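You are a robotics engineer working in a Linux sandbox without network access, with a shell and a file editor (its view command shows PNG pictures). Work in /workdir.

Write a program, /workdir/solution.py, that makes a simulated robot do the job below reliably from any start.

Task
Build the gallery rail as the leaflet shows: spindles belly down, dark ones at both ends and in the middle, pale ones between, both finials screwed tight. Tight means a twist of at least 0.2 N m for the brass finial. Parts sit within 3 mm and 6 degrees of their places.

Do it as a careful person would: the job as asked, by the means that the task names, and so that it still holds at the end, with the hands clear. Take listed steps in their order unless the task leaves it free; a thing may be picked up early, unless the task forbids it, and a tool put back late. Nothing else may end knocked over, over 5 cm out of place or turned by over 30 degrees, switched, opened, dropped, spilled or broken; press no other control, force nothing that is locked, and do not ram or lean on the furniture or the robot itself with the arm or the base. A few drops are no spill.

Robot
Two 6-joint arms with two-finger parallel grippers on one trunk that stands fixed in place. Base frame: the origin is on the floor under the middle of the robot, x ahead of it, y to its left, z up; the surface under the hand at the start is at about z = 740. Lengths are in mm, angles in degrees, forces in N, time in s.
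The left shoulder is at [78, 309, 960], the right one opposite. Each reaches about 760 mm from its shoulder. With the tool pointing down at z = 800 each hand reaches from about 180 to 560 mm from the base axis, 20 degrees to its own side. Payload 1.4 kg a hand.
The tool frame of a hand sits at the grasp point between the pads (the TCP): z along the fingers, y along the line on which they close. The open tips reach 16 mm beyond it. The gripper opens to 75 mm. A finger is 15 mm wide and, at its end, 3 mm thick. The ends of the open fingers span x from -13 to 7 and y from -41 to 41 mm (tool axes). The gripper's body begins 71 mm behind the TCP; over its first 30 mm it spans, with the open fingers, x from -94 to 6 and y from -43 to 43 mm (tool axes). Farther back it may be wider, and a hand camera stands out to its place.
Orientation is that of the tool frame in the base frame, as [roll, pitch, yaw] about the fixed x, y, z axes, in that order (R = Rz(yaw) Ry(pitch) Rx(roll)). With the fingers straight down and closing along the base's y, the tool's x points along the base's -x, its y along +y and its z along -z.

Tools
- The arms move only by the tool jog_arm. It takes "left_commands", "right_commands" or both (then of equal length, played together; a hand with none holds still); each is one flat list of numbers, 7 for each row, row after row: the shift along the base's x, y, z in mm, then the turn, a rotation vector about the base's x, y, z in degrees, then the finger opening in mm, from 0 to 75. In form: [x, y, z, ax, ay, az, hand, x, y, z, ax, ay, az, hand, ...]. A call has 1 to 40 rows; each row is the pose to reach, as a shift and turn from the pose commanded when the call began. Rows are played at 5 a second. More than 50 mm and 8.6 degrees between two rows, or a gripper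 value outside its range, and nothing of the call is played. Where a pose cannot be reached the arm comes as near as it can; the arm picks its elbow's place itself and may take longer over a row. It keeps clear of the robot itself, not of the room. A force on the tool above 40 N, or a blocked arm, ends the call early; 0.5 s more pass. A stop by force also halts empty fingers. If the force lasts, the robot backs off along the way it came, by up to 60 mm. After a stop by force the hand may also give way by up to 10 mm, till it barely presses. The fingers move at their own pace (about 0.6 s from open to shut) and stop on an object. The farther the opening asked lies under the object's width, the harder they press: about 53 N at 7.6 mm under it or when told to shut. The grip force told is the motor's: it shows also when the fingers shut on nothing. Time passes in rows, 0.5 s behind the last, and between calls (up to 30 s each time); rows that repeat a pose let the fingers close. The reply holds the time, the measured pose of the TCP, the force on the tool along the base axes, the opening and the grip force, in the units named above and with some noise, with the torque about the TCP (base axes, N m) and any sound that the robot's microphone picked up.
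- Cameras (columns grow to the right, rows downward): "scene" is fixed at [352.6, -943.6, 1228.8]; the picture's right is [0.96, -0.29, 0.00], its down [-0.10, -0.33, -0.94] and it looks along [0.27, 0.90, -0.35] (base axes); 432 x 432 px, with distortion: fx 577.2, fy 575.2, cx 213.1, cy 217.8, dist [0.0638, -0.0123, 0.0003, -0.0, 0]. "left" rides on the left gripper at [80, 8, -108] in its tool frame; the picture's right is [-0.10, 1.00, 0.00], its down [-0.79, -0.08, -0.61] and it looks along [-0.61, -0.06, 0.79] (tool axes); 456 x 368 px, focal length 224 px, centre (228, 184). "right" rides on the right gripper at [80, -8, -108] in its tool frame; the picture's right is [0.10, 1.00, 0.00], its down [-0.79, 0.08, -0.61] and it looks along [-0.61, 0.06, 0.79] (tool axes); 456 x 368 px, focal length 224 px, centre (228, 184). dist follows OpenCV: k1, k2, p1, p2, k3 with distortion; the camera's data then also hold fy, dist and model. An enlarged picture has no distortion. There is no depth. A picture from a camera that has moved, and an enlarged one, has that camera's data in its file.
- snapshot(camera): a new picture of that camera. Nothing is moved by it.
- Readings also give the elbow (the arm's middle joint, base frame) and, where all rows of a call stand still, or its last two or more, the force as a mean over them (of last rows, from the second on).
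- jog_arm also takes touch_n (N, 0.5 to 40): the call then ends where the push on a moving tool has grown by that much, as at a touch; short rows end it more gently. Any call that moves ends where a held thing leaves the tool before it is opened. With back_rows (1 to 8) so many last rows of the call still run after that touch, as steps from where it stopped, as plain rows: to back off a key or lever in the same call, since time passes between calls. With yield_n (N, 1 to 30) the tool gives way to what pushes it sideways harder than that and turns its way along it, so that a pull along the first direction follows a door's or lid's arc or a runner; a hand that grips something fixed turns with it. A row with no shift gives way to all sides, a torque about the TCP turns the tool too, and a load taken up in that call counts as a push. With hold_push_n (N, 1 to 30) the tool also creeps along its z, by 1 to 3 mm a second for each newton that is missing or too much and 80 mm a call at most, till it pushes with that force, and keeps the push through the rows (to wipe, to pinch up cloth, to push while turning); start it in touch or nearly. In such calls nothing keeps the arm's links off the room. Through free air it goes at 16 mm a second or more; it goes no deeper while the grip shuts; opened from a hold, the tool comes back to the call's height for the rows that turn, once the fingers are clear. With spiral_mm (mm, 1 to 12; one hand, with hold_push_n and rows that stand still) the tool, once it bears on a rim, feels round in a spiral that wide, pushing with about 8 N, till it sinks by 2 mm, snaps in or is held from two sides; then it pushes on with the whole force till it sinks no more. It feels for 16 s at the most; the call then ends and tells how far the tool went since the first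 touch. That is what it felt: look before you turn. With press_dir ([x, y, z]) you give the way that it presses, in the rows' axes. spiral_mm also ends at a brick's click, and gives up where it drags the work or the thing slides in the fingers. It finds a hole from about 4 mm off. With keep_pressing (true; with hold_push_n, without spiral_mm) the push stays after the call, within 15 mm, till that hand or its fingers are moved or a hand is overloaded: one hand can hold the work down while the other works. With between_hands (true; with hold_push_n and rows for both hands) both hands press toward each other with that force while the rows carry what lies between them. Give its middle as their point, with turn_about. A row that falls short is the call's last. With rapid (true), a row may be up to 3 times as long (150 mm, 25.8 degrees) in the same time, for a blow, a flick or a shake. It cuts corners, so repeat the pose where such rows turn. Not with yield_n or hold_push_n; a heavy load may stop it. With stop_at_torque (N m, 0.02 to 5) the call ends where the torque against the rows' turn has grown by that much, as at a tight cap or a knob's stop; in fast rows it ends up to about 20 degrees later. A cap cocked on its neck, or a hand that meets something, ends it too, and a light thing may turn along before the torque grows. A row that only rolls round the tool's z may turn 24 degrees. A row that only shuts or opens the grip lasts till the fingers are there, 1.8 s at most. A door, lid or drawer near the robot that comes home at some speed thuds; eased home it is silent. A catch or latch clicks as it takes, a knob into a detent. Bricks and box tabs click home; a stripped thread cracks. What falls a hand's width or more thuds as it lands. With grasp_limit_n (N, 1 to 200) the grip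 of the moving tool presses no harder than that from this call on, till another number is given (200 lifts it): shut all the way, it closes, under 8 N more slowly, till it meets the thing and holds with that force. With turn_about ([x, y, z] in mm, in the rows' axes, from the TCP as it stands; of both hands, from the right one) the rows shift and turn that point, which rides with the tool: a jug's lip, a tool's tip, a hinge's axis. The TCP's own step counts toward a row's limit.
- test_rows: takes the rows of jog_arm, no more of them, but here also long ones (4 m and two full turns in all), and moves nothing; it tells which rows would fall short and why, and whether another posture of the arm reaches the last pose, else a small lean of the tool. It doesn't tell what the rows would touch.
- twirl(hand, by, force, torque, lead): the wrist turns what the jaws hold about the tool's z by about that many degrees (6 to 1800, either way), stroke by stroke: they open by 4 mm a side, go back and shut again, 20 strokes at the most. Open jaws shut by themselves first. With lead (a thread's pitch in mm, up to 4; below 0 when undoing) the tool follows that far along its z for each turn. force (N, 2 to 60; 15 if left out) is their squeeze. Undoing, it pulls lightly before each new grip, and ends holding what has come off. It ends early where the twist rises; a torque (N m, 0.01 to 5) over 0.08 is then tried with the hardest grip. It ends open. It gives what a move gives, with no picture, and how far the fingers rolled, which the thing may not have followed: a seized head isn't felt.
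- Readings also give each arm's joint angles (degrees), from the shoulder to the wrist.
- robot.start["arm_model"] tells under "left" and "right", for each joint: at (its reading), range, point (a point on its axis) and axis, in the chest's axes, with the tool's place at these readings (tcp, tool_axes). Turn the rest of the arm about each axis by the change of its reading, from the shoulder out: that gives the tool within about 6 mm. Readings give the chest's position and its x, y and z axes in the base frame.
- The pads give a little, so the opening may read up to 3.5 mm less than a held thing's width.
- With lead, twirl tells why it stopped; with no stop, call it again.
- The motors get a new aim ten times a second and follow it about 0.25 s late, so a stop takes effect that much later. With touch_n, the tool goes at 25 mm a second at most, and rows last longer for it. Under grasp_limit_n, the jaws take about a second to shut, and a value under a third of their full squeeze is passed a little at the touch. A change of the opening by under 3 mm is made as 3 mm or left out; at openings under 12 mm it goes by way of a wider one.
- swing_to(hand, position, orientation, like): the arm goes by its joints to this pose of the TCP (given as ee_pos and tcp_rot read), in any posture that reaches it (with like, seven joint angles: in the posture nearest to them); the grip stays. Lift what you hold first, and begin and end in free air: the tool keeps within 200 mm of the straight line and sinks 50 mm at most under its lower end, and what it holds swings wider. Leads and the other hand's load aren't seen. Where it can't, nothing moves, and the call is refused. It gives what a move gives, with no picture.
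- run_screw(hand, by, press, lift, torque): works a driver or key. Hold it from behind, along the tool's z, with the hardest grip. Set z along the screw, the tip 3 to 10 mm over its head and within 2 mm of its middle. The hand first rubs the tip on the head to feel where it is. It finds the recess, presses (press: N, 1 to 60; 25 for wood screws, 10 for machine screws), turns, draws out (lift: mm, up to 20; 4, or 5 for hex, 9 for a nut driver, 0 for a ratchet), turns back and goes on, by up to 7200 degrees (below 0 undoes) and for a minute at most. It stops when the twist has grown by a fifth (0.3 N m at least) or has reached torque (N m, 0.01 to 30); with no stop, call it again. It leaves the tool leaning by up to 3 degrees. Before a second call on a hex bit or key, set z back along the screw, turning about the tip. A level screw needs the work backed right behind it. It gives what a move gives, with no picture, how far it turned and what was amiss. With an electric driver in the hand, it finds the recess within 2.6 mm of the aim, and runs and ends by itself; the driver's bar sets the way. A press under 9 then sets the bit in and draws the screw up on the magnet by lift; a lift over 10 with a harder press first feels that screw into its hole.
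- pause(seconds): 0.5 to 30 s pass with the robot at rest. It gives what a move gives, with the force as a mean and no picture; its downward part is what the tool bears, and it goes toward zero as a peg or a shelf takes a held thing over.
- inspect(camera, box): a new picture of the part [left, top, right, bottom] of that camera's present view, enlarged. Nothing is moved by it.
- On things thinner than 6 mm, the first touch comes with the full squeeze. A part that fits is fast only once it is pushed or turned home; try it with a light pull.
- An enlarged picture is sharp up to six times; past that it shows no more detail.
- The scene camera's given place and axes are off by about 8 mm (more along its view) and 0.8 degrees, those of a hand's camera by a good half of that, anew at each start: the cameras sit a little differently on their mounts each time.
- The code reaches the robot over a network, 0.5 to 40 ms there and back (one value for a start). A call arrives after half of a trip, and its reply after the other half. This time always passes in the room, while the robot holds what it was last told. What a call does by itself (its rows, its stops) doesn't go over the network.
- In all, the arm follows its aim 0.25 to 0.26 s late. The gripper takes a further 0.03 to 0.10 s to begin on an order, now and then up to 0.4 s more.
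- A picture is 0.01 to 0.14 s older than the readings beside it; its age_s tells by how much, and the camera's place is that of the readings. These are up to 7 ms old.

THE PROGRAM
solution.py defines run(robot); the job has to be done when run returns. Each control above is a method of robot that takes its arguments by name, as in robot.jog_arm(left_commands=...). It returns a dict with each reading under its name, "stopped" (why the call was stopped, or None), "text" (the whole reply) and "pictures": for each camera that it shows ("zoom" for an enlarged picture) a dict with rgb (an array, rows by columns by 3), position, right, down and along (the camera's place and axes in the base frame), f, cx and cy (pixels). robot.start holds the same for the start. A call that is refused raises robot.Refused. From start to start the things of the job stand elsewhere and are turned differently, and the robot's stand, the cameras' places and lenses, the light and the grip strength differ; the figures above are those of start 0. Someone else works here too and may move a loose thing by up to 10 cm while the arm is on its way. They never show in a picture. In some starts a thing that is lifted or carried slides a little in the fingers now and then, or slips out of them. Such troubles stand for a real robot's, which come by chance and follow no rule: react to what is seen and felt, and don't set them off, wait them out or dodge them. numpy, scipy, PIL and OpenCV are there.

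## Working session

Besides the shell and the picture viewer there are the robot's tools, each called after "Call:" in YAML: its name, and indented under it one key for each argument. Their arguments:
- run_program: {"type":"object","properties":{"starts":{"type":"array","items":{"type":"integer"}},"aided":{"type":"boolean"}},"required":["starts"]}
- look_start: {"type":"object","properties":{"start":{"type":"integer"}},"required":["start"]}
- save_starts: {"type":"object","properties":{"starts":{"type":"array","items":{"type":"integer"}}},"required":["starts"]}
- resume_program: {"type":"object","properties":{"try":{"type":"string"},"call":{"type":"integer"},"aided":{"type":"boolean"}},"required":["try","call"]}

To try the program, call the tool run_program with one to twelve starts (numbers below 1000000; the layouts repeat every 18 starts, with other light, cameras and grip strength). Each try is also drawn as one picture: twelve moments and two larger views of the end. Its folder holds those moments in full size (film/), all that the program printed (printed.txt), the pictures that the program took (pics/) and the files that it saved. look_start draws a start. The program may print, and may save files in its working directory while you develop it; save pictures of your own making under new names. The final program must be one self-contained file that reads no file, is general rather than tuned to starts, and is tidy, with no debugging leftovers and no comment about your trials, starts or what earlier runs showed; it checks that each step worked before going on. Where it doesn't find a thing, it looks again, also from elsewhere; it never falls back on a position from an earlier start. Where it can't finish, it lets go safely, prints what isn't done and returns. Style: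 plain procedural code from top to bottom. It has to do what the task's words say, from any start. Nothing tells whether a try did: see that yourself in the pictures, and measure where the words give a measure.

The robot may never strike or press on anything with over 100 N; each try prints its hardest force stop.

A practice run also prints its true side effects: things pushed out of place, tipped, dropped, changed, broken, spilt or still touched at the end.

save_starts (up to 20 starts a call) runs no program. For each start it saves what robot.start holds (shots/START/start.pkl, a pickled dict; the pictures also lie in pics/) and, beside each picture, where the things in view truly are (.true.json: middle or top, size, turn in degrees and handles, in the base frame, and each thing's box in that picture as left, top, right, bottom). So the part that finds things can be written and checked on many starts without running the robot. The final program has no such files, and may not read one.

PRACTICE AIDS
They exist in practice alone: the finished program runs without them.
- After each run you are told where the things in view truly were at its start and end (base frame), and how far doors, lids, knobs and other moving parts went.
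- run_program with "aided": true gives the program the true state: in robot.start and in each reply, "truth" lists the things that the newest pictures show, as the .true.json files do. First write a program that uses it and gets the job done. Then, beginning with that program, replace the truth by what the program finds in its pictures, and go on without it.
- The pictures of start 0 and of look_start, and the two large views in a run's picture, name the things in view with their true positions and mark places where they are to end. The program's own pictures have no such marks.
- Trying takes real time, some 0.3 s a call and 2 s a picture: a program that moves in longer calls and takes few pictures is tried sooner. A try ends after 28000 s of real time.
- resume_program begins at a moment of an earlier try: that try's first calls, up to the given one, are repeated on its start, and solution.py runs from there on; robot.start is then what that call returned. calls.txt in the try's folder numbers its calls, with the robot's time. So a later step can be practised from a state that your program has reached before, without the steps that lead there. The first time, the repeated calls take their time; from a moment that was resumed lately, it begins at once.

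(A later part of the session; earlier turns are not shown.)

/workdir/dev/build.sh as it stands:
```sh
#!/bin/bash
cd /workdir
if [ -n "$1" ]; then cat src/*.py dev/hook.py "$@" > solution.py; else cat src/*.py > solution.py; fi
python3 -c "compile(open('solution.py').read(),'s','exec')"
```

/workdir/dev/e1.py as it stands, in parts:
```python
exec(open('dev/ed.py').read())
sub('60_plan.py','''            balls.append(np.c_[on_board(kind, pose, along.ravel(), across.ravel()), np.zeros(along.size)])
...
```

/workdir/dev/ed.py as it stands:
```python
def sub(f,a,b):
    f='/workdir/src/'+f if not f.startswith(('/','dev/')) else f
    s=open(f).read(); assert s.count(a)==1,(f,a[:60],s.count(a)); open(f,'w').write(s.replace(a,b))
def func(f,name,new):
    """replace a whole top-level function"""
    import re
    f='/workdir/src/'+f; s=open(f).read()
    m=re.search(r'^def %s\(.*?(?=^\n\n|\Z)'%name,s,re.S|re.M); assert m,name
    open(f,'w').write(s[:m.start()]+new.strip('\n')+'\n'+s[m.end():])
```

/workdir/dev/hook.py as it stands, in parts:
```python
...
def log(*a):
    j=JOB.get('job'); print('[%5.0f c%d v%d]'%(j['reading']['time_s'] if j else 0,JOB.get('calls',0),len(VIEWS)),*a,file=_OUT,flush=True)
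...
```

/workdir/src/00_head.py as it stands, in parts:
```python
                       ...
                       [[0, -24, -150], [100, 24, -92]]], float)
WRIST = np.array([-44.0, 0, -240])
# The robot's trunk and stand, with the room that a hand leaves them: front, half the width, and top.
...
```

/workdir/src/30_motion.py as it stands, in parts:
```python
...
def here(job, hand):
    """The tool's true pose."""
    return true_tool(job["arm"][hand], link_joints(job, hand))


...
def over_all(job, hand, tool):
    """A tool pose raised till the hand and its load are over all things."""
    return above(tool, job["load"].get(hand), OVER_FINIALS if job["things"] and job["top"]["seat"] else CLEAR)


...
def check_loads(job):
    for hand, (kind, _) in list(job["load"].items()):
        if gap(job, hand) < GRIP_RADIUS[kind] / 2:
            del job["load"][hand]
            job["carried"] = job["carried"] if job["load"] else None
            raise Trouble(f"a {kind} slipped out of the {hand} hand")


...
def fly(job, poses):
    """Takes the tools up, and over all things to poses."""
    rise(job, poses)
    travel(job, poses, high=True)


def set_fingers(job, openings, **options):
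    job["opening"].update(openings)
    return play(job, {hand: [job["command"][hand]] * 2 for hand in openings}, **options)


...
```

View /workdir/out/gal.png

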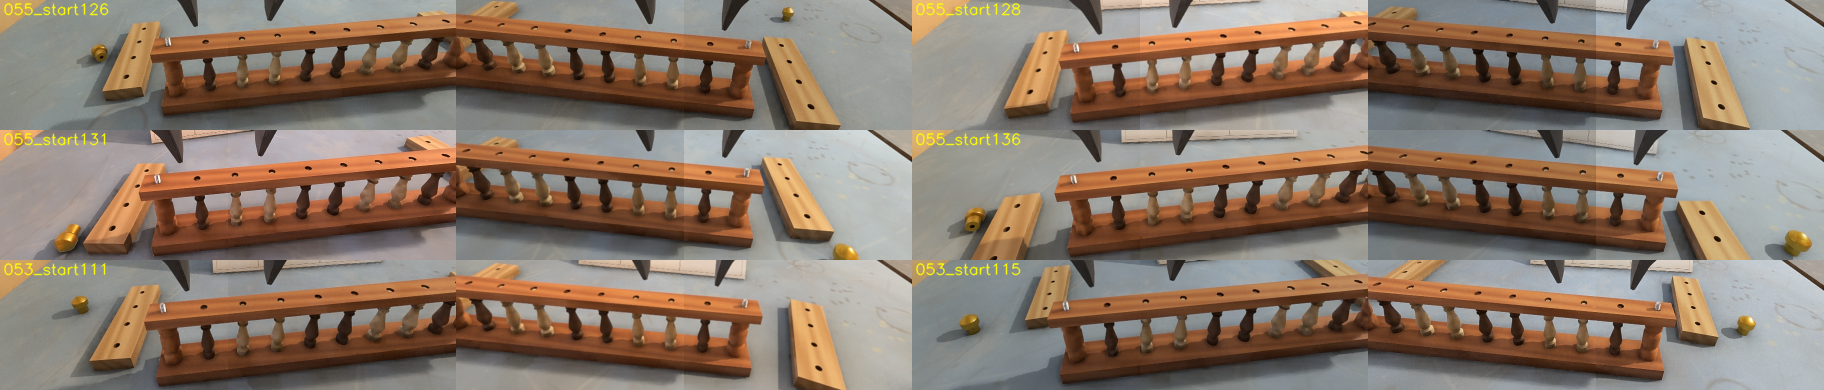

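```bash
cd /workdir; dev/build.sh; python3 -m pyflakes solution.py 2>&1 | head; python3 - <<'EOF'
import ast,re,collections
s=open('solution.py').read(); t=ast.parse(s)
names=collections.Counter(n.id for n in ast.walk(t) if isinstance(n,ast.Name) and isinstance(n.ctx,ast.Load))
defs=[n.name for n in t.body if isinstance(n,(ast.FunctionDef,ast.ClassDef))]+[x.id for n in t.body if isinstance(n,ast.Assign) for tt in n.targets for x in ast.walk(tt) if isinstance(x,ast.Name) and isinstance(x.ctx,ast.Store)]
print('unused',[d for d in defs if not names[d]]); print('dups',[d for d,c in collections.Counter(defs).items() if c>1])
for f in ast.walk(t):
    if isinstance(f,ast.FunctionDef):
        loads={n.id for n in ast.walk(f) if isinstance(n,ast.Name) and isinstance(n.ctx,ast.Load)}
        st={n.id for n in ast.walk(f) if isinstance(n,ast.Name) and isinstance(n.ctx,ast.Store)}|{a.arg for a in f.args.args}
        if st-loads-{'_'}: print(f.name,st-loads-{'_'})
print(len(s.splitlines()),max(map(len,s.splitlines())))
print(re.findall(r'open\(|pickle|truth|import .*',s))
EOF
grep -n "#" solution.py | grep -v "# -----" | cut -c1-170 | sed -n 1,80p
```

```text
python3.13: No module named pyflakes
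unused ['run']
dups []
2329 135
['import itertools', 'import cv2', 'import numpy as np', 'import ndimage', 'import Rotation']
26:# Length, width and height of the boards, and the places and radii of their holes.
31:# Turned parts as (height, radius) from the lower end up.
38:# A post with its rod standing out of it.
40:# The slopes at which a finial's axis comes to lie: on its head's side, tipped onto its foot, or on its cone.
43:# At what height a part is gripped, and its radius there.
46:# The bottom rail is worked on at this distance, where a hand can stand upright over its rods.
49:# Kind, colour and number of all things, in the order in which they are looked for.
52:# Where the parts belong: kind, colour, place along the bottom rail, height over the table, and how deep they go in.
57:# A finial that is set on its rod is this many turns from home.
59:# The twist that is aimed at, and the least that will do where the pads slide first, in N m.
61:# The part of the table that is searched, in cells, and the share of an outline that proves a thing.
71:# Half the backlash of the first joint and of the wrist's middle joint.
73:# A finger's outline as (tool z, thickness, reach toward the tool's -x).
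75:# The gripper's body, the wrist and the camera, as boxes (low corner, high corner) in the tool's frame.
79:# The robot's trunk and stand, with the room that a hand leaves them: front, half the width, and top.
81:# Nothing on the table reaches up to the first height, save the finials on the gallery, which stay under the second.
186:    # The wrist may have to roll the long way round.
190:# An arm's errors: 6 joint offsets, 4 sags per N m, the base's shift and tilt, the camera's shift and turn.
925:# Tool poses (x, y, z, yaw, pitch) of the left hand for looking round; the right hand's are mirrored.
931:# What is added to them in one round after another, so as to look from elsewhere.
1137:    # A finial that has slipped may have come to rest on a block.
1226:    # A board that has slid lengthwise still fits its former pose fairly well.
1231:        # In a single view a finial's rests look alike, so a heading has to suit all views.
1259:        # One rail's outline may fit on the other's face, but then the rest stands where there is no wood.
1310:    # Under a finial nothing can leave its seat.
1418:    # A nearly straight elbow makes the arm wander.
1529:    # A part whose top points away from the robot is the easiest to stand up.
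1598:        # Hands that hold one rail can't work off different misses along it.
1676:        # A part that the gallery hides from here has to be taken on the earlier looks.
1722:    # The jaws have centred the part between them.
1807:        # A grip that keeps failing is given up.
1938:        # The rod has some play in the top rail's hole.
1967:        # The wrist gives about as much as a finial sinks, so only a look tells that it is on its thread.
2183:        # Single readings are rough, so it takes a run of high ones, or many that are high enough.
2220:            # The finial's axis lies about midway between the tool's places before and after half a turn.
2292:        # A finial that has caught its thread would take the gallery along.
```

```bash
cd /workdir; sed -n 60,262p src/40_calib.py
```

```text
def on_board(kind, pose, along, across=0.0):
    """Points on a board's top."""
    along, across = np.broadcast_arrays(np.asarray(along, float), across)
    return pose[0] + np.stack([along, across, np.full(along.shape, BOARD[kind][2])], -1) @ pose[1].T


def colour_at(views, colour, points):
    """The mean of a colour at points over the views that show them, and whether any does."""
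    pixels = [project(view, points)[0] for view in views]
    seen = sum(sample(free_mask(view), p) for view, p in zip(views, pixels))
    return sum(sample(colour_map(view, colour), p) for view, p in zip(views, pixels)) / np.maximum(seen, 0.5), seen > 0.5


def hole_rows(points):
    """Rows of evenly spaced points: for each the points' numbers and their steps along the row."""
    rows = []
    for i, j in itertools.combinations(range(len(points)), 2):
        if not 0.8 < np.linalg.norm(points[j] - points[i]) / PITCH < 1.25 or any({i, j} <= set(r[0]) for r in rows):
            continue
        row = {0: i, 1: j}
        for way in (1, -1):
            for _ in range(9):
                last, before = sorted(row)[::-way][:2]
                pace = (points[row[last]] - points[row[before]]) / abs(last - before)
                misses = [np.linalg.norm(points - points[row[last]] - n * pace, axis=1) / (2 + 2 * n) for n in (1, 2, 3)]
                n = next((n for n, miss in enumerate(misses) if miss.min() < 1), None)
                if n is None:
                    break
                row[last + way * (n + 1)] = int(misses[n].argmin())
        if len(row) >= 4:
            rows.append((list(row.values()), np.array(list(row))))
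    return rows


def hole_rays(views):
    """The rays to the holes that the views from one place show."""
    for view in views:
        if "holes" not in view:
            view["holes"] = find_holes(view)
    return np.vstack([(view["holes"] - view["centre"]) / view["f"] for view in views])


def ray_points(view, rays, height):
    return on_plane(view, rays * view["f"] + view["centre"], height)


def rail_place(view, kind, rays, along):
    pace, middle = np.polyfit(along, ray_points(view, rays, TABLE + BOARD[kind][2]), 1)
    return np.r_[middle[:2], heading(pace)]


def rail_misfit(views, kind, pose, scale):
    """How many points on a rail lack its colour, or beside it have it, and how many points were seen."""
    half, centre = BOARD[kind][1] / 2, on_board(kind, pose, 0)
    along, across = (a.ravel() for a in np.meshgrid(np.arange(-273, 274, 14.0), [-half - 6, -half + 4, half - 4, half + 6]))
    inside = (np.abs(along) < RAIL_LENGTH / 2) & (np.abs(across) < half)
    points, eye = on_board(kind, pose, along, across), centre + (views[0]["camera"][0] - centre) / scale
    flank = hidden_by(kind, pose, eye + (points - eye) * (eye[2] - TABLE) / (eye[2] - centre[2]), eye) & ~inside
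    wood, seen = colour_at(views, "red", centre + (points - centre) * scale)
    return (np.abs(wood - inside) * (seen & ~flank)).sum(), seen.sum()


def name_holes(views):
    """Tells by the rails' ends and widths which holes the views from one place show: {rail: (rays, places along it)}."""
    rays, named = hole_rays(views), {}
    points = ray_points(views[0], rays, TABLE + BOARD["bottom"][2])
    for members, steps in hole_rows(points):
        pace = np.polyfit(steps, points[members], 1)[0]
        steps, guesses = steps * np.sign(pace[1]), []
        for kind, middle in itertools.product(RAILS, np.arange(steps.max() - 5.5, steps.min() + 5.6)):
            along = (steps - middle) * PITCH
            pose = board_pose(rail_place(views[0], kind, rays[members], along))
            misfit, seen = rail_misfit(views, kind, pose, np.linalg.norm(pace) / PITCH)
            guesses.append((misfit + 4 * (np.abs(steps - middle) > 5).sum(), seen, kind, along))
        guesses.sort(key=lambda guess: guess[0])
        if len(guesses) > 1 and guesses[0][0] < min(0.2 * guesses[0][1], guesses[1][0] - 3):
            _, _, kind, along = guesses[0]
            real = np.abs(along) < HOLES[kind][-1][0] + 1
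            if real.sum() > len(named.get(kind, [[]])[0]):
                named[kind] = rays[members][real], along[real]
    return named


def match_holes(views, poses, gate):
    """Like name_holes, but by nearness to where the rails' holes are expected."""
    rays, named = hole_rays(views), {}
    for kind, pose in poses.items():
        along = np.array([place for place, _ in HOLES[kind]])
        holes = on_board(kind, pose, along)
        apart = np.linalg.norm(ray_points(views[0], rays, holes[0, 2])[:, None] - holes, axis=2)
        near = apart.min(1) < gate
        if near.sum() >= 2:
            named[kind] = rays[near], along[apart.argmin(1)[near]]
    return named


# ---------------------------------------------------------------- calibration

def error_motions(arm, view, points):
    """How points seem to move, for the camera, with each of the arm's errors."""
    base = base_error(arm)
    _, pivots, axes = forward(arm, view["q"] + joint_errors(arm, view["q"]))
    pivots, axes = base[0] + pivots @ base[1].T, axes @ base[1].T
    eye, camera_axes = view["camera"][0], view["camera"][1].T

    def swing(axis, pivot):
        return np.radians(np.cross(axis, points - pivot))

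    joints = [swing(axis, pivot) for axis, pivot in zip(axes, pivots)]
    return -np.array(joints + [joints[i + 1] * torque for i, torque in enumerate(gravity_torques(arm, view["q"]))]
                     + [way + 0 * points for way in np.eye(3)] + [swing(axis, pivots[0]) for axis in np.eye(3)[:2]]
                     + [way + 0 * points for way in camera_axes] + [swing(axis, eye) for axis in camera_axes])


def ray_rates(view, points, moves):
    """The rays to points, and their change with each of the moves."""
    local, moves = (points - view["camera"][0]) @ view["camera"][1], moves @ view["camera"][1]
    rays = local[:, :2] / local[:, 2:]
    return rays.ravel(), ((moves[..., :2] - moves[..., 2:] * rays) / local[:, 2:]).reshape(len(moves), -1).T


def solve_errors(job, sightings, places):
    """Adjusts both arms' errors and the rails' places to the holes and fingertips seen. Gives each rail sighting's miss."""
    count = len(ERROR_MEAN)
    first = {"left": 0, "right": count, **{kind: 2 * count + 3 * i for i, kind in enumerate(places)}}
    spread = np.r_[ERROR_SPREAD, ERROR_SPREAD, [100, 100, 30] * len(places)]
    play_of_joints = np.array([0.03, 0.03, 0.03, 0.04, 0.06, 0.08])
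    for softness in (0.1, 0.1, 0.3, 0.5, 0.5, 0.5):
        normal, misses = np.diag(spread ** -2.0), []
        right = np.concatenate([ERROR_MEAN - job["arm"][hand]["errors"] for hand in HANDS] + [ZERO] * len(places)) / spread ** 2
        for number, (view, named) in enumerate(sightings):
            arm, own = job["arm"][view["hand"]], slice(first[view["hand"]], first[view["hand"]] + count)
            place_view(job, view)
            offsets, rates = [], []
            for kind, (rays, where) in named.items():
                points = (on_board(kind, board_pose(places[kind]), where) if kind in RAILS
                          else view["tool"][0] + where @ view["tool"][1].T)
                moves = np.zeros((len(spread), *points.shape))
                moves[own] = error_motions(arm, view, points)
                if kind in RAILS:
                    moves[first[kind]:first[kind] + 2] = np.eye(3)[:2, None]
                    moves[first[kind] + 2] = np.radians(np.cross(UP, points - board_pose(places[kind])[0]))
                else:
                    moves[own][:15] = 0
                predicted, rate = ray_rates(view, points, moves)
                offsets.append(rays.ravel() - predicted)
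                rates.append(rate)
                if kind in RAILS:
                    misses.append((np.median(np.linalg.norm(offsets[-1].reshape(-1, 2), axis=1)), number, kind))
            if named:
                offset, rate = np.concatenate(offsets), np.vstack(rates)
                loose = rate[:, own][:, :6] * play_of_joints
                weight = np.linalg.inv(np.diag(0.0008 ** 2 + (offset * softness) ** 2) + loose @ loose.T)
                normal += rate.T @ weight @ rate
                right += rate.T @ weight @ offset
        step = np.linalg.solve(normal, right)
        for hand in HANDS:
            job["arm"][hand]["errors"] += step[first[hand]:first[hand] + count]
        for kind in places:
            places[kind] = places[kind] + step[first[kind]:first[kind] + 3]
    return misses


def fit_arms(job, stations, tips):
    """Calibrates both arms on the views from all stations. Gives the rails' poses, or None if it didn't work out."""
    for _ in range(2):
        sightings = [(views[0], name_holes([place_view(job, view) for view in views])) for views in stations]
        while True:
            found = {kind: [rail_place(view, kind, *named[kind]) for view, named in sightings if kind in named] for kind in RAILS}
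            places = {kind: np.median(found[kind], axis=0) for kind in RAILS if found[kind]}
            miss, number, kind = max(solve_errors(job, sightings + tips, places), default=(0, 0, None))
            if miss < 0.012:
                break
            del sightings[number][1][kind]
    for gate in (8, 3):
        poses = {kind: board_pose(place) for kind, place in places.items()}
        sightings = [(views[0], match_holes([place_view(job, view) for view in views], poses, gate)) for views in stations]
        solve_errors(job, sightings + tips, places)
    seen = [sum(view["hand"] == hand and bool(named) for view, named in sightings) for hand in HANDS]
    return {kind: board_pose(place) for kind, place in places.items()} if len(places) == 2 and min(seen) >= 6 else None


def see_fingertips(job, hand):
    """Where the camera sees the tips of the open fingers."""
    tips = []
    for side in (-1, 1):
        tool, tip = here(job, hand), np.array([[5, side * 39.2, 15.5]])
        view = look_at(job, hand, tool[0] + (tip - [0, 0, 6]) @ tool[1].T, 22)
        fitted, share, _ = fit_outline([view], side, view["tool"], [slide(way, 6, 11) for way in view["camera"][1].T[:2]])
        if share > 0.65:
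            ray = (project(view, fitted[0] + tip @ fitted[1].T)[0] - view["centre"]) / view["f"]
            tips.append((view, {"finger": (ray, tip)}))
    return tips


# Tool poses (x, y, z, yaw, pitch) of the left hand for looking round; the right hand's are mirrored.
ROUND = [(330, 80, 1000, 0, 20), (300, 130, 1000, 0, 0), (300, 420, 1000, 0, 0), (400, 430, 1000, 0, 22),
         (440, 230, 1000, 0, 22), (430, 400, 970, -65, 22), (420, 170, 970, 55, 22)]
CLOSER = [(480, 130, 930, -80, 12), (420, 60, 910, -20, 0), (430, 120, 920, -25, 45), (510, 200, 920, -50, 32),
          (400, 120, 910, 25, 18)]
GALLERY_LOOKOUT = 320, 140, 960, 0, 25
```

```bash
cd /workdir; python3 - <<'EOF'
exec(open('dev/ed.py').read())
sub('00_head.py','''WRIST = np.array''','''# The wrist's first joint, in the tool's frame.
WRIST = np.array''')
EOF
cat dev/drop.py dev/dr.sh; dev/build.sh dev/drop.py
```

```text
SEED=5; DROPS=6
def _truth_finials():
    out=[]
    for t in (JOB.get('truth') or []):
        if isinstance(t,dict) and 'finial' in str(t.get('name')): out.append({k:t[k] for k in t if k in('centre','tilt','yaw')})
    return out
def run(robot):
    job=restore(robot); rng=np.random.default_rng(SEED)
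    try:
        for k in range(DROPS+1):
            ok=False; t0=job['reading']['time_s']
            for attempt in range(1,5):
                try:
                    if attempt>1 or k:
                        free_hands(job); look_round(job,ELSEWHERE[(attempt-1)%3])
                    thing,seat=next_part(job,'finial'); where=(middle_of(thing).round(),round(heading(thing['pose'][1][:,2])),round(np.degrees(np.arcsin(thing['pose'][1][2,2]))))
                    log('WHERE',where)
                    hand,goal=bring(job,thing,spins(seat_pose(job,seat)[0])); ok=True
                    hover=compose(shifted(goal,25*UP),inverse(job['load'][hand][1]))
                    fly(job,{hand:above(hover,job['load'][hand]),OTHER[hand]:watch_pose(job,OTHER[hand],goal[0]+5*UP,hover)})
                    travel(job,{hand:hover},15); sight(job,hand,seat)
                    break
                except (Trouble,robot.Refused) as e: log('caught',e); ok=False
            log('RESULT',k,ok,'attempts',attempt,'time',round(job['reading']['time_s']-t0)); print('drop',k,ok,attempt)
            if not ok or k==DROPS: break
            place=np.array([rng.uniform(330,600),seat_pose(job,seat)[0][1]+np.sign(seat[2])*rng.uniform(0,220),800]); rot=here(job,hand)[1]
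            pose=over_all(job,hand,(place,tool_rotation(heading(place-job['arm'][hand]['points'][0]),min(45,pitch_of(here(job,hand))))))
            log('DROP at',pose[0]); fly(job,{hand:pose}); job.update(load={},carried=None); set_fingers(job,{hand:50})
    except Exception: log(traceback.format_exc()); print('CRASH',traceback.format_exc()[-300:])
    dump()
#!/bin/bash
grep -E "WHERE|RESULT|DROP at|TROUBLE|> take|Error|Refused" /workdir/runs/$1/out.txt | sed -e "s/np.float64//; s/array//g; s/'finial', 'brass', //" | cut -c1-${W:-170}
```

Call:
run_program:
  starts: [92,93,94,68,88,61]

```text
start 92: the program crashed; ended at 0 s after 0 calls; force stops 0; side effects: none; picture: runs/056_start92/film.png
truly, at the start (base frame, mm): bottom rail middle [541.0, -82.0, 798.0], turned -89.0 degrees; top rail middle [440.0, -79.0, 747.0], turned -93.0 degrees; end post middle [621.0, 86.0, 775.0], turned 100.0 degrees; end post middle [736.0, -357.0, 775.0], turned 25.0 degrees; dark spindle middle [450.0, 231.0, 797.0], turned -88.0 degrees; pale spindle middle [494.0, 233.0, 797.0], turned -88.0 degrees; pale spindle middle [513.0, -399.0, 797.0], turned -98.0 degrees; dark spindle middle [470.0, -393.0, 797.0], turned -98.0 degrees; dark spindle middle [538.0, 235.0, 797.0], turned -88.0 degrees; pale spindle middle [426.0, -387.0, 797.0], turned -98.0 degrees; pale spindle middle [582.0, 237.0, 797.0], turned -88.0 degrees; dark spindle middle [557.0, -405.0, 797.0], turned -98.0 degrees; brass finial middle [362.0, 245.0, 757.0], turned -58.0 degrees; brass finial middle [355.0, -424.0, 753.0], turned 70.0 degrees; spindle block middle [516.0, 234.0, 751.0], turned -88.0 degrees; spindle block middle [491.0, -396.0, 751.0], turned -98.0 degrees
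truly, at the end (base frame, mm): bottom rail middle [541.0, -82.0, 798.0], turned -89.0 degrees; top rail middle [440.0, -79.0, 747.0], turned -93.0 degrees; end post middle [621.0, 86.0, 775.0], turned 100.0 degrees; end post middle [736.0, -357.0, 775.0], turned 25.0 degrees; dark spindle middle [450.0, 231.0, 797.0], turned -88.0 degrees; pale spindle middle [494.0, 233.0, 797.0], turned -88.0 degrees; pale spindle middle [513.0, -399.0, 797.0], turned -98.0 degrees; dark spindle middle [470.0, -393.0, 797.0], turned -98.0 degrees; dark spindle middle [538.0, 235.0, 797.0], turned -88.0 degrees; pale spindle middle [426.0, -387.0, 797.0], turned -98.0 degrees; pale spindle middle [582.0, 237.0, 797.0], turned -88.0 degrees; dark spindle middle [557.0, -405.0, 797.0], turned -98.0 degrees; brass finial middle [362.0, 245.0, 757.0], turned -58.0 degrees; brass finial middle [355.0, -424.0, 753.0], turned 70.0 degrees; spindle block middle [516.0, 234.0, 751.0], turned -88.0 degrees; spindle block middle [491.0, -396.0, 751.0], turned -98.0 degrees
Traceback (most recent call last):
  File "solution.py", line 2468, in run
    job=restore(robot); rng=np.random.default_rng(SEED)
  File "solution.py", line 2368, in restore
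    raise RuntimeError('no checkpoint')
RuntimeError: no checkpoint

start 93: the program crashed; ended at 0 s after 0 calls; force stops 0; side effects: none; picture: runs/056_start93/film.png
truly, at the start (base frame, mm): bottom rail middle [563.0, -80.0, 798.0], turned -92.0 degrees; top rail middle [461.0, -74.0, 747.0], turned -91.0 degrees; end post middle [347.0, 120.0, 775.0], turned 148.0 degrees; end post middle [628.0, -301.0, 775.0], turned -129.0 degrees; dark spindle middle [466.0, 235.0, 797.0], turned -92.0 degrees; pale spindle middle [510.0, 234.0, 797.0], turned -92.0 degrees; pale spindle middle [507.0, -417.0, 797.0], turned -105.0 degrees; dark spindle middle [464.0, -406.0, 797.0], turned -105.0 degrees; dark spindle middle [554.0, 232.0, 797.0], turned -92.0 degrees; pale spindle middle [422.0, -395.0, 797.0], turned -105.0 degrees; pale spindle middle [598.0, 231.0, 797.0], turned -92.0 degrees; dark spindle middle [549.0, -429.0, 797.0], turned -105.0 degrees; brass finial middle [580.0, 343.0, 757.0], turned -111.0 degrees; brass finial middle [405.0, -521.0, 757.0], turned -111.0 degrees; spindle block middle [486.0, -412.0, 751.0], turned -105.0 degrees; spindle block middle [532.0, 233.0, 751.0], turned -92.0 degrees
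truly, at the end (base frame, mm): bottom rail middle [563.0, -80.0, 798.0], turned -92.0 degrees; top rail middle [461.0, -74.0, 747.0], turned -91.0 degrees; end post middle [347.0, 120.0, 775.0], turned 148.0 degrees; end post middle [628.0, -301.0, 775.0], turned -129.0 degrees; dark spindle middle [466.0, 235.0, 797.0], turned -92.0 degrees; pale spindle middle [510.0, 234.0, 797.0], turned -92.0 degrees; pale spindle middle [507.0, -417.0, 797.0], turned -105.0 degrees; dark spindle middle [464.0, -406.0, 797.0], turned -105.0 degrees; dark spindle middle [554.0, 232.0, 797.0], turned -92.0 degrees; pale spindle middle [422.0, -395.0, 797.0], turned -105.0 degrees; pale spindle middle [598.0, 231.0, 797.0], turned -92.0 degrees; dark spindle middle [549.0, -429.0, 797.0], turned -105.0 degrees; brass finial middle [580.0, 343.0, 757.0], turned -111.0 degrees; brass finial middle [405.0, -521.0, 757.0], turned -111.0 degrees; spindle block middle [486.0, -412.0, 751.0], turned -105.0 degrees; spindle block middle [532.0, 233.0, 751.0], turned -92.0 degrees
Traceback (most recent call last):
  File "solution.py", line 2468, in run
    job=restore(robot); rng=np.random.default_rng(SEED)
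  File "solution.py", line 2368, in restore
    raise RuntimeError('no checkpoint')
RuntimeError: no checkpoint

start 94: the program crashed; ended at 0 s after 0 calls; force stops 0; side effects: none; picture: runs/056_start94/film.png
truly, at the start (base frame, mm): bottom rail middle [541.0, -85.0, 798.0], turned -82.0 degrees; top rail middle [412.0, -76.0, 747.0], turned -82.0 degrees; end post middle [561.0, 291.0, 775.0], turned 78.0 degrees; end post middle [341.0, -504.0, 775.0], turned -78.0 degrees; dark spindle middle [509.0, 199.0, 797.0], turned -86.0 degrees; pale spindle middle [552.0, 203.0, 797.0], turned -86.0 degrees; pale spindle middle [555.0, -402.0, 797.0], turned -91.0 degrees; dark spindle middle [511.0, -401.0, 797.0], turned -91.0 degrees; dark spindle middle [596.0, 206.0, 797.0], turned -86.0 degrees; pale spindle middle [467.0, -401.0, 797.0], turned -91.0 degrees; pale spindle middle [640.0, 209.0, 797.0], turned -86.0 degrees; dark spindle middle [599.0, -402.0, 797.0], turned -91.0 degrees; brass finial middle [478.0, 341.0, 757.0], turned -91.0 degrees; brass finial middle [511.0, -472.0, 757.0], turned -116.0 degrees; spindle block middle [574.0, 204.0, 751.0], turned -86.0 degrees; spindle block middle [533.0, -401.0, 751.0], turned -91.0 degrees
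truly, at the end (base frame, mm): bottom rail middle [541.0, -85.0, 798.0], turned -82.0 degrees; top rail middle [412.0, -76.0, 747.0], turned -82.0 degrees; end post middle [561.0, 291.0, 775.0], turned 78.0 degrees; end post middle [341.0, -504.0, 775.0], turned -78.0 degrees; dark spindle middle [509.0, 199.0, 797.0], turned -86.0 degrees; pale spindle middle [552.0, 203.0, 797.0], turned -86.0 degrees; pale spindle middle [555.0, -402.0, 797.0], turned -91.0 degrees; dark spindle middle [511.0, -401.0, 797.0], turned -91.0 degrees; dark spindle middle [596.0, 206.0, 797.0], turned -86.0 degrees; pale spindle middle [467.0, -401.0, 797.0], turned -91.0 degrees; pale spindle middle [640.0, 209.0, 797.0], turned -86.0 degrees; dark spindle middle [599.0, -402.0, 797.0], turned -91.0 degrees; brass finial middle [478.0, 341.0, 757.0], turned -91.0 degrees; brass finial middle [511.0, -472.0, 757.0], turned -116.0 degrees; spindle block middle [574.0, 204.0, 751.0], turned -86.0 degrees; spindle block middle [533.0, -401.0, 751.0], turned -91.0 degrees
Traceback (most recent call last):
  File "solution.py", line 2468, in run
    job=restore(robot); rng=np.random.default_rng(SEED)
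  File "solution.py", line 2368, in restore
    raise RuntimeError('no checkpoint')
RuntimeError: no checkpoint

start 68: the program crashed; ended at 0 s after 0 calls; force stops 0; side effects: none; picture: runs/056_start68/film.png
truly, at the start (base frame, mm): bottom rail middle [567.0, -82.0, 798.0], turned -88.0 degrees; top rail middle [429.0, -81.0, 747.0], turned -85.0 degrees; end post middle [500.0, 103.0, 775.0], turned 178.0 degrees; end post middle [267.0, -395.0, 775.0], turned -167.0 degrees; dark spindle middle [440.0, 205.0, 797.0], turned -92.0 degrees; pale spindle middle [590.0, -388.0, 797.0], turned -87.0 degrees; dark spindle middle [546.0, -390.0, 797.0], turned -87.0 degrees; pale spindle middle [502.0, -392.0, 797.0], turned -87.0 degrees; pale spindle middle [572.0, 201.0, 797.0], turned -92.0 degrees; dark spindle middle [634.0, -386.0, 797.0], turned -87.0 degrees; brass finial middle [400.0, 311.0, 753.0], turned 95.0 degrees; brass finial middle [581.0, -525.0, 757.0], turned -52.0 degrees; spindle block middle [506.0, 203.0, 751.0], turned -92.0 degrees
truly, at the end (base frame, mm): bottom rail middle [567.0, -82.0, 798.0], turned -88.0 degrees; top rail middle [429.0, -81.0, 747.0], turned -85.0 degrees; end post middle [500.0, 103.0, 775.0], turned 178.0 degrees; end post middle [267.0, -395.0, 775.0], turned -167.0 degrees; dark spindle middle [440.0, 205.0, 797.0], turned -92.0 degrees; pale spindle middle [590.0, -388.0, 797.0], turned -87.0 degrees; dark spindle middle [546.0, -390.0, 797.0], turned -87.0 degrees; pale spindle middle [502.0, -392.0, 797.0], turned -87.0 degrees; pale spindle middle [572.0, 201.0, 797.0], turned -92.0 degrees; dark spindle middle [634.0, -386.0, 797.0], turned -87.0 degrees; brass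 finial middle [400.0, 311.0, 753.0], turned 95.0 degrees; brass finial middle [581.0, -525.0, 757.0], turned -52.0 degrees; spindle block middle [506.0, 203.0, 751.0], turned -92.0 degrees
Traceback (most recent call last):
  File "solution.py", line 2468, in run
    job=restore(robot); rng=np.random.default_rng(SEED)
  File "solution.py", line 2368, in restore
    raise RuntimeError('no checkpoint')
RuntimeError: no checkpoint

start 88: the program crashed; ended at 0 s after 0 calls; force stops 0; side effects: none; picture: runs/056_start88/film.png
truly, at the start (base frame, mm): bottom rail middle [570.0, -35.0, 798.0], turned 96.0 degrees; top rail middle [402.0, -31.0, 747.0], turned -92.0 degrees; end post middle [668.0, 71.0, 775.0], turned 106.0 degrees; end post middle [710.0, -394.0, 775.0], turned 21.0 degrees; dark spindle middle [443.0, 258.0, 797.0], turned -82.0 degrees; pale spindle middle [487.0, 264.0, 797.0], turned -82.0 degrees; pale spindle middle [488.0, -367.0, 797.0], turned -80.0 degrees; dark spindle middle [445.0, -375.0, 797.0], turned -80.0 degrees; dark spindle middle [530.0, 270.0, 797.0], turned -82.0 degrees; pale spindle middle [401.0, -383.0, 797.0], turned -80.0 degrees; pale spindle middle [574.0, 276.0, 797.0], turned -82.0 degrees; dark spindle middle [531.0, -359.0, 797.0], turned -80.0 degrees; brass finial middle [458.0, 371.0, 757.0], turned -69.0 degrees; brass finial middle [395.0, -464.0, 753.0], turned -75.0 degrees; spindle block middle [508.0, 267.0, 751.0], turned -82.0 degrees; spindle block middle [466.0, -371.0, 751.0], turned -80.0 degrees
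truly, at the end (base frame, mm): bottom rail middle [570.0, -35.0, 798.0], turned 96.0 degrees; top rail middle [402.0, -31.0, 747.0], turned -92.0 degrees; end post middle [668.0, 71.0, 775.0], turned 106.0 degrees; end post middle [710.0, -394.0, 775.0], turned 21.0 degrees; dark spindle middle [443.0, 258.0, 797.0], turned -82.0 degrees; pale spindle middle [487.0, 264.0, 797.0], turned -82.0 degrees; pale spindle middle [488.0, -367.0, 797.0], turned -80.0 degrees; dark spindle middle [445.0, -375.0, 797.0], turned -80.0 degrees; dark spindle middle [530.0, 270.0, 797.0], turned -82.0 degrees; pale spindle middle [401.0, -383.0, 797.0], turned -80.0 degrees; pale spindle middle [574.0, 276.0, 797.0], turned -82.0 degrees; dark spindle middle [531.0, -359.0, 797.0], turned -80.0 degrees; brass finial middle [458.0, 371.0, 757.0], turned -69.0 degrees; brass finial middle [395.0, -464.0, 753.0], turned -75.0 degrees; spindle block middle [508.0, 267.0, 751.0], turned -82.0 degrees; spindle block middle [466.0, -371.0, 751.0], turned -80.0 degrees
Traceback (most recent call last):
  File "solution.py", line 2468, in run
    job=restore(robot); rng=np.random.default_rng(SEED)
  File "solution.py", line 2368, in restore
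    raise RuntimeError('no checkpoint')
RuntimeError: no checkpoint

start 61: the program crashed; ended at 0 s after 0 calls; force stops 0; side effects: none; picture: runs/056_start61/film.png
truly, at the start (base frame, mm): bottom rail middle [599.0, -46.0, 798.0], turned -96.0 degrees; top rail middle [435.0, -55.0, 747.0], turned -89.0 degrees; end post middle [505.0, 189.0, 775.0], turned -50.0 degrees; end post middle [365.0, -156.0, 775.0], turned 176.0 degrees; dark spindle middle [522.0, 255.0, 797.0], turned -85.0 degrees; pale spindle middle [566.0, 259.0, 797.0], turned -85.0 degrees; pale spindle middle [581.0, -352.0, 797.0], turned -96.0 degrees; dark spindle middle [538.0, -347.0, 797.0], turned -96.0 degrees; dark spindle middle [609.0, 263.0, 797.0], turned -85.0 degrees; pale spindle middle [494.0, -343.0, 797.0], turned -96.0 degrees; pale spindle middle [653.0, 267.0, 797.0], turned -85.0 degrees; dark spindle middle [625.0, -357.0, 797.0], turned -96.0 degrees; brass finial middle [499.0, 374.0, 757.0], turned -56.0 degrees; brass finial middle [507.0, -430.0, 757.0], turned -89.0 degrees; spindle block middle [588.0, 261.0, 751.0], turned -85.0 degrees; spindle block middle [560.0, -350.0, 751.0], turned -96.0 degrees
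truly, at the end (base frame, mm): bottom rail middle [599.0, -46.0, 798.0], turned -96.0 degrees; top rail middle [435.0, -55.0, 747.0], turned -89.0 degrees; end post middle [505.0, 189.0, 775.0], turned -50.0 degrees; end post middle [365.0, -156.0, 775.0], turned 176.0 degrees; dark spindle middle [522.0, 255.0, 797.0], turned -85.0 degrees; pale spindle middle [566.0, 259.0, 797.0], turned -85.0 degrees; pale spindle middle [581.0, -352.0, 797.0], turned -96.0 degrees; dark spindle middle [538.0, -347.0, 797.0], turned -96.0 degrees; dark spindle middle [609.0, 263.0, 797.0], turned -85.0 degrees; pale spindle middle [494.0, -343.0, 797.0], turned -96.0 degrees; pale spindle middle [653.0, 267.0, 797.0], turned -85.0 degrees; dark spindle middle [625.0, -357.0, 797.0], turned -96.0 degrees; brass finial middle [499.0, 374.0, 757.0], turned -56.0 degrees; brass finial middle [507.0, -430.0, 757.0], turned -89.0 degrees; spindle block middle [588.0, 261.0, 751.0], turned -85.0 degrees; spindle block middle [560.0, -350.0, 751.0], turned -96.0 degrees
Traceback (most recent call last):
  File "solution.py", line 2468, in run
    job=restore(robot); rng=np.random.default_rng(SEED)
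  File "solution.py", line 2368, in restore
    raise RuntimeError('no checkpoint')
RuntimeError: no checkpoint
```

```bash
cd /workdir; cat > dev/drop2.py <<'EOF'
# deliberate drops of finials on their way, in a whole run
ST={}
_b2=begin
def begin(robot):
    ST['rng']=np.random.default_rng(int(np.abs(robot.start['left_ee_pos']).sum()*10)); ST['left']={1:3,-1:1}
    return _b2(robot)
_set_in=set_in
def set_in(job,hand,goal,seat):
    rng=ST['rng']; side=int(np.sign(seat[2]))
    if seat[0]=='finial' and ST['left'][side]:
        ST['left'][side]-=1
        a,b=here(job,hand)[0],goal[0]; place=a+rng.uniform(0,1)*(b-a)+rng.normal(0,15,3); place[2]=800
        pose=over_all(job,hand,(place,here(job,hand)[1])); log('DROP at',seat[0],pose[0]); fly(job,{hand:pose})
        set_fingers(job,{hand:50}); set_fingers(job,{hand:0}); check_loads(job)
    return _set_in(job,hand,goal,seat)
EOF
dev/build.sh dev/drop2.py
```

```text
(no output)
```

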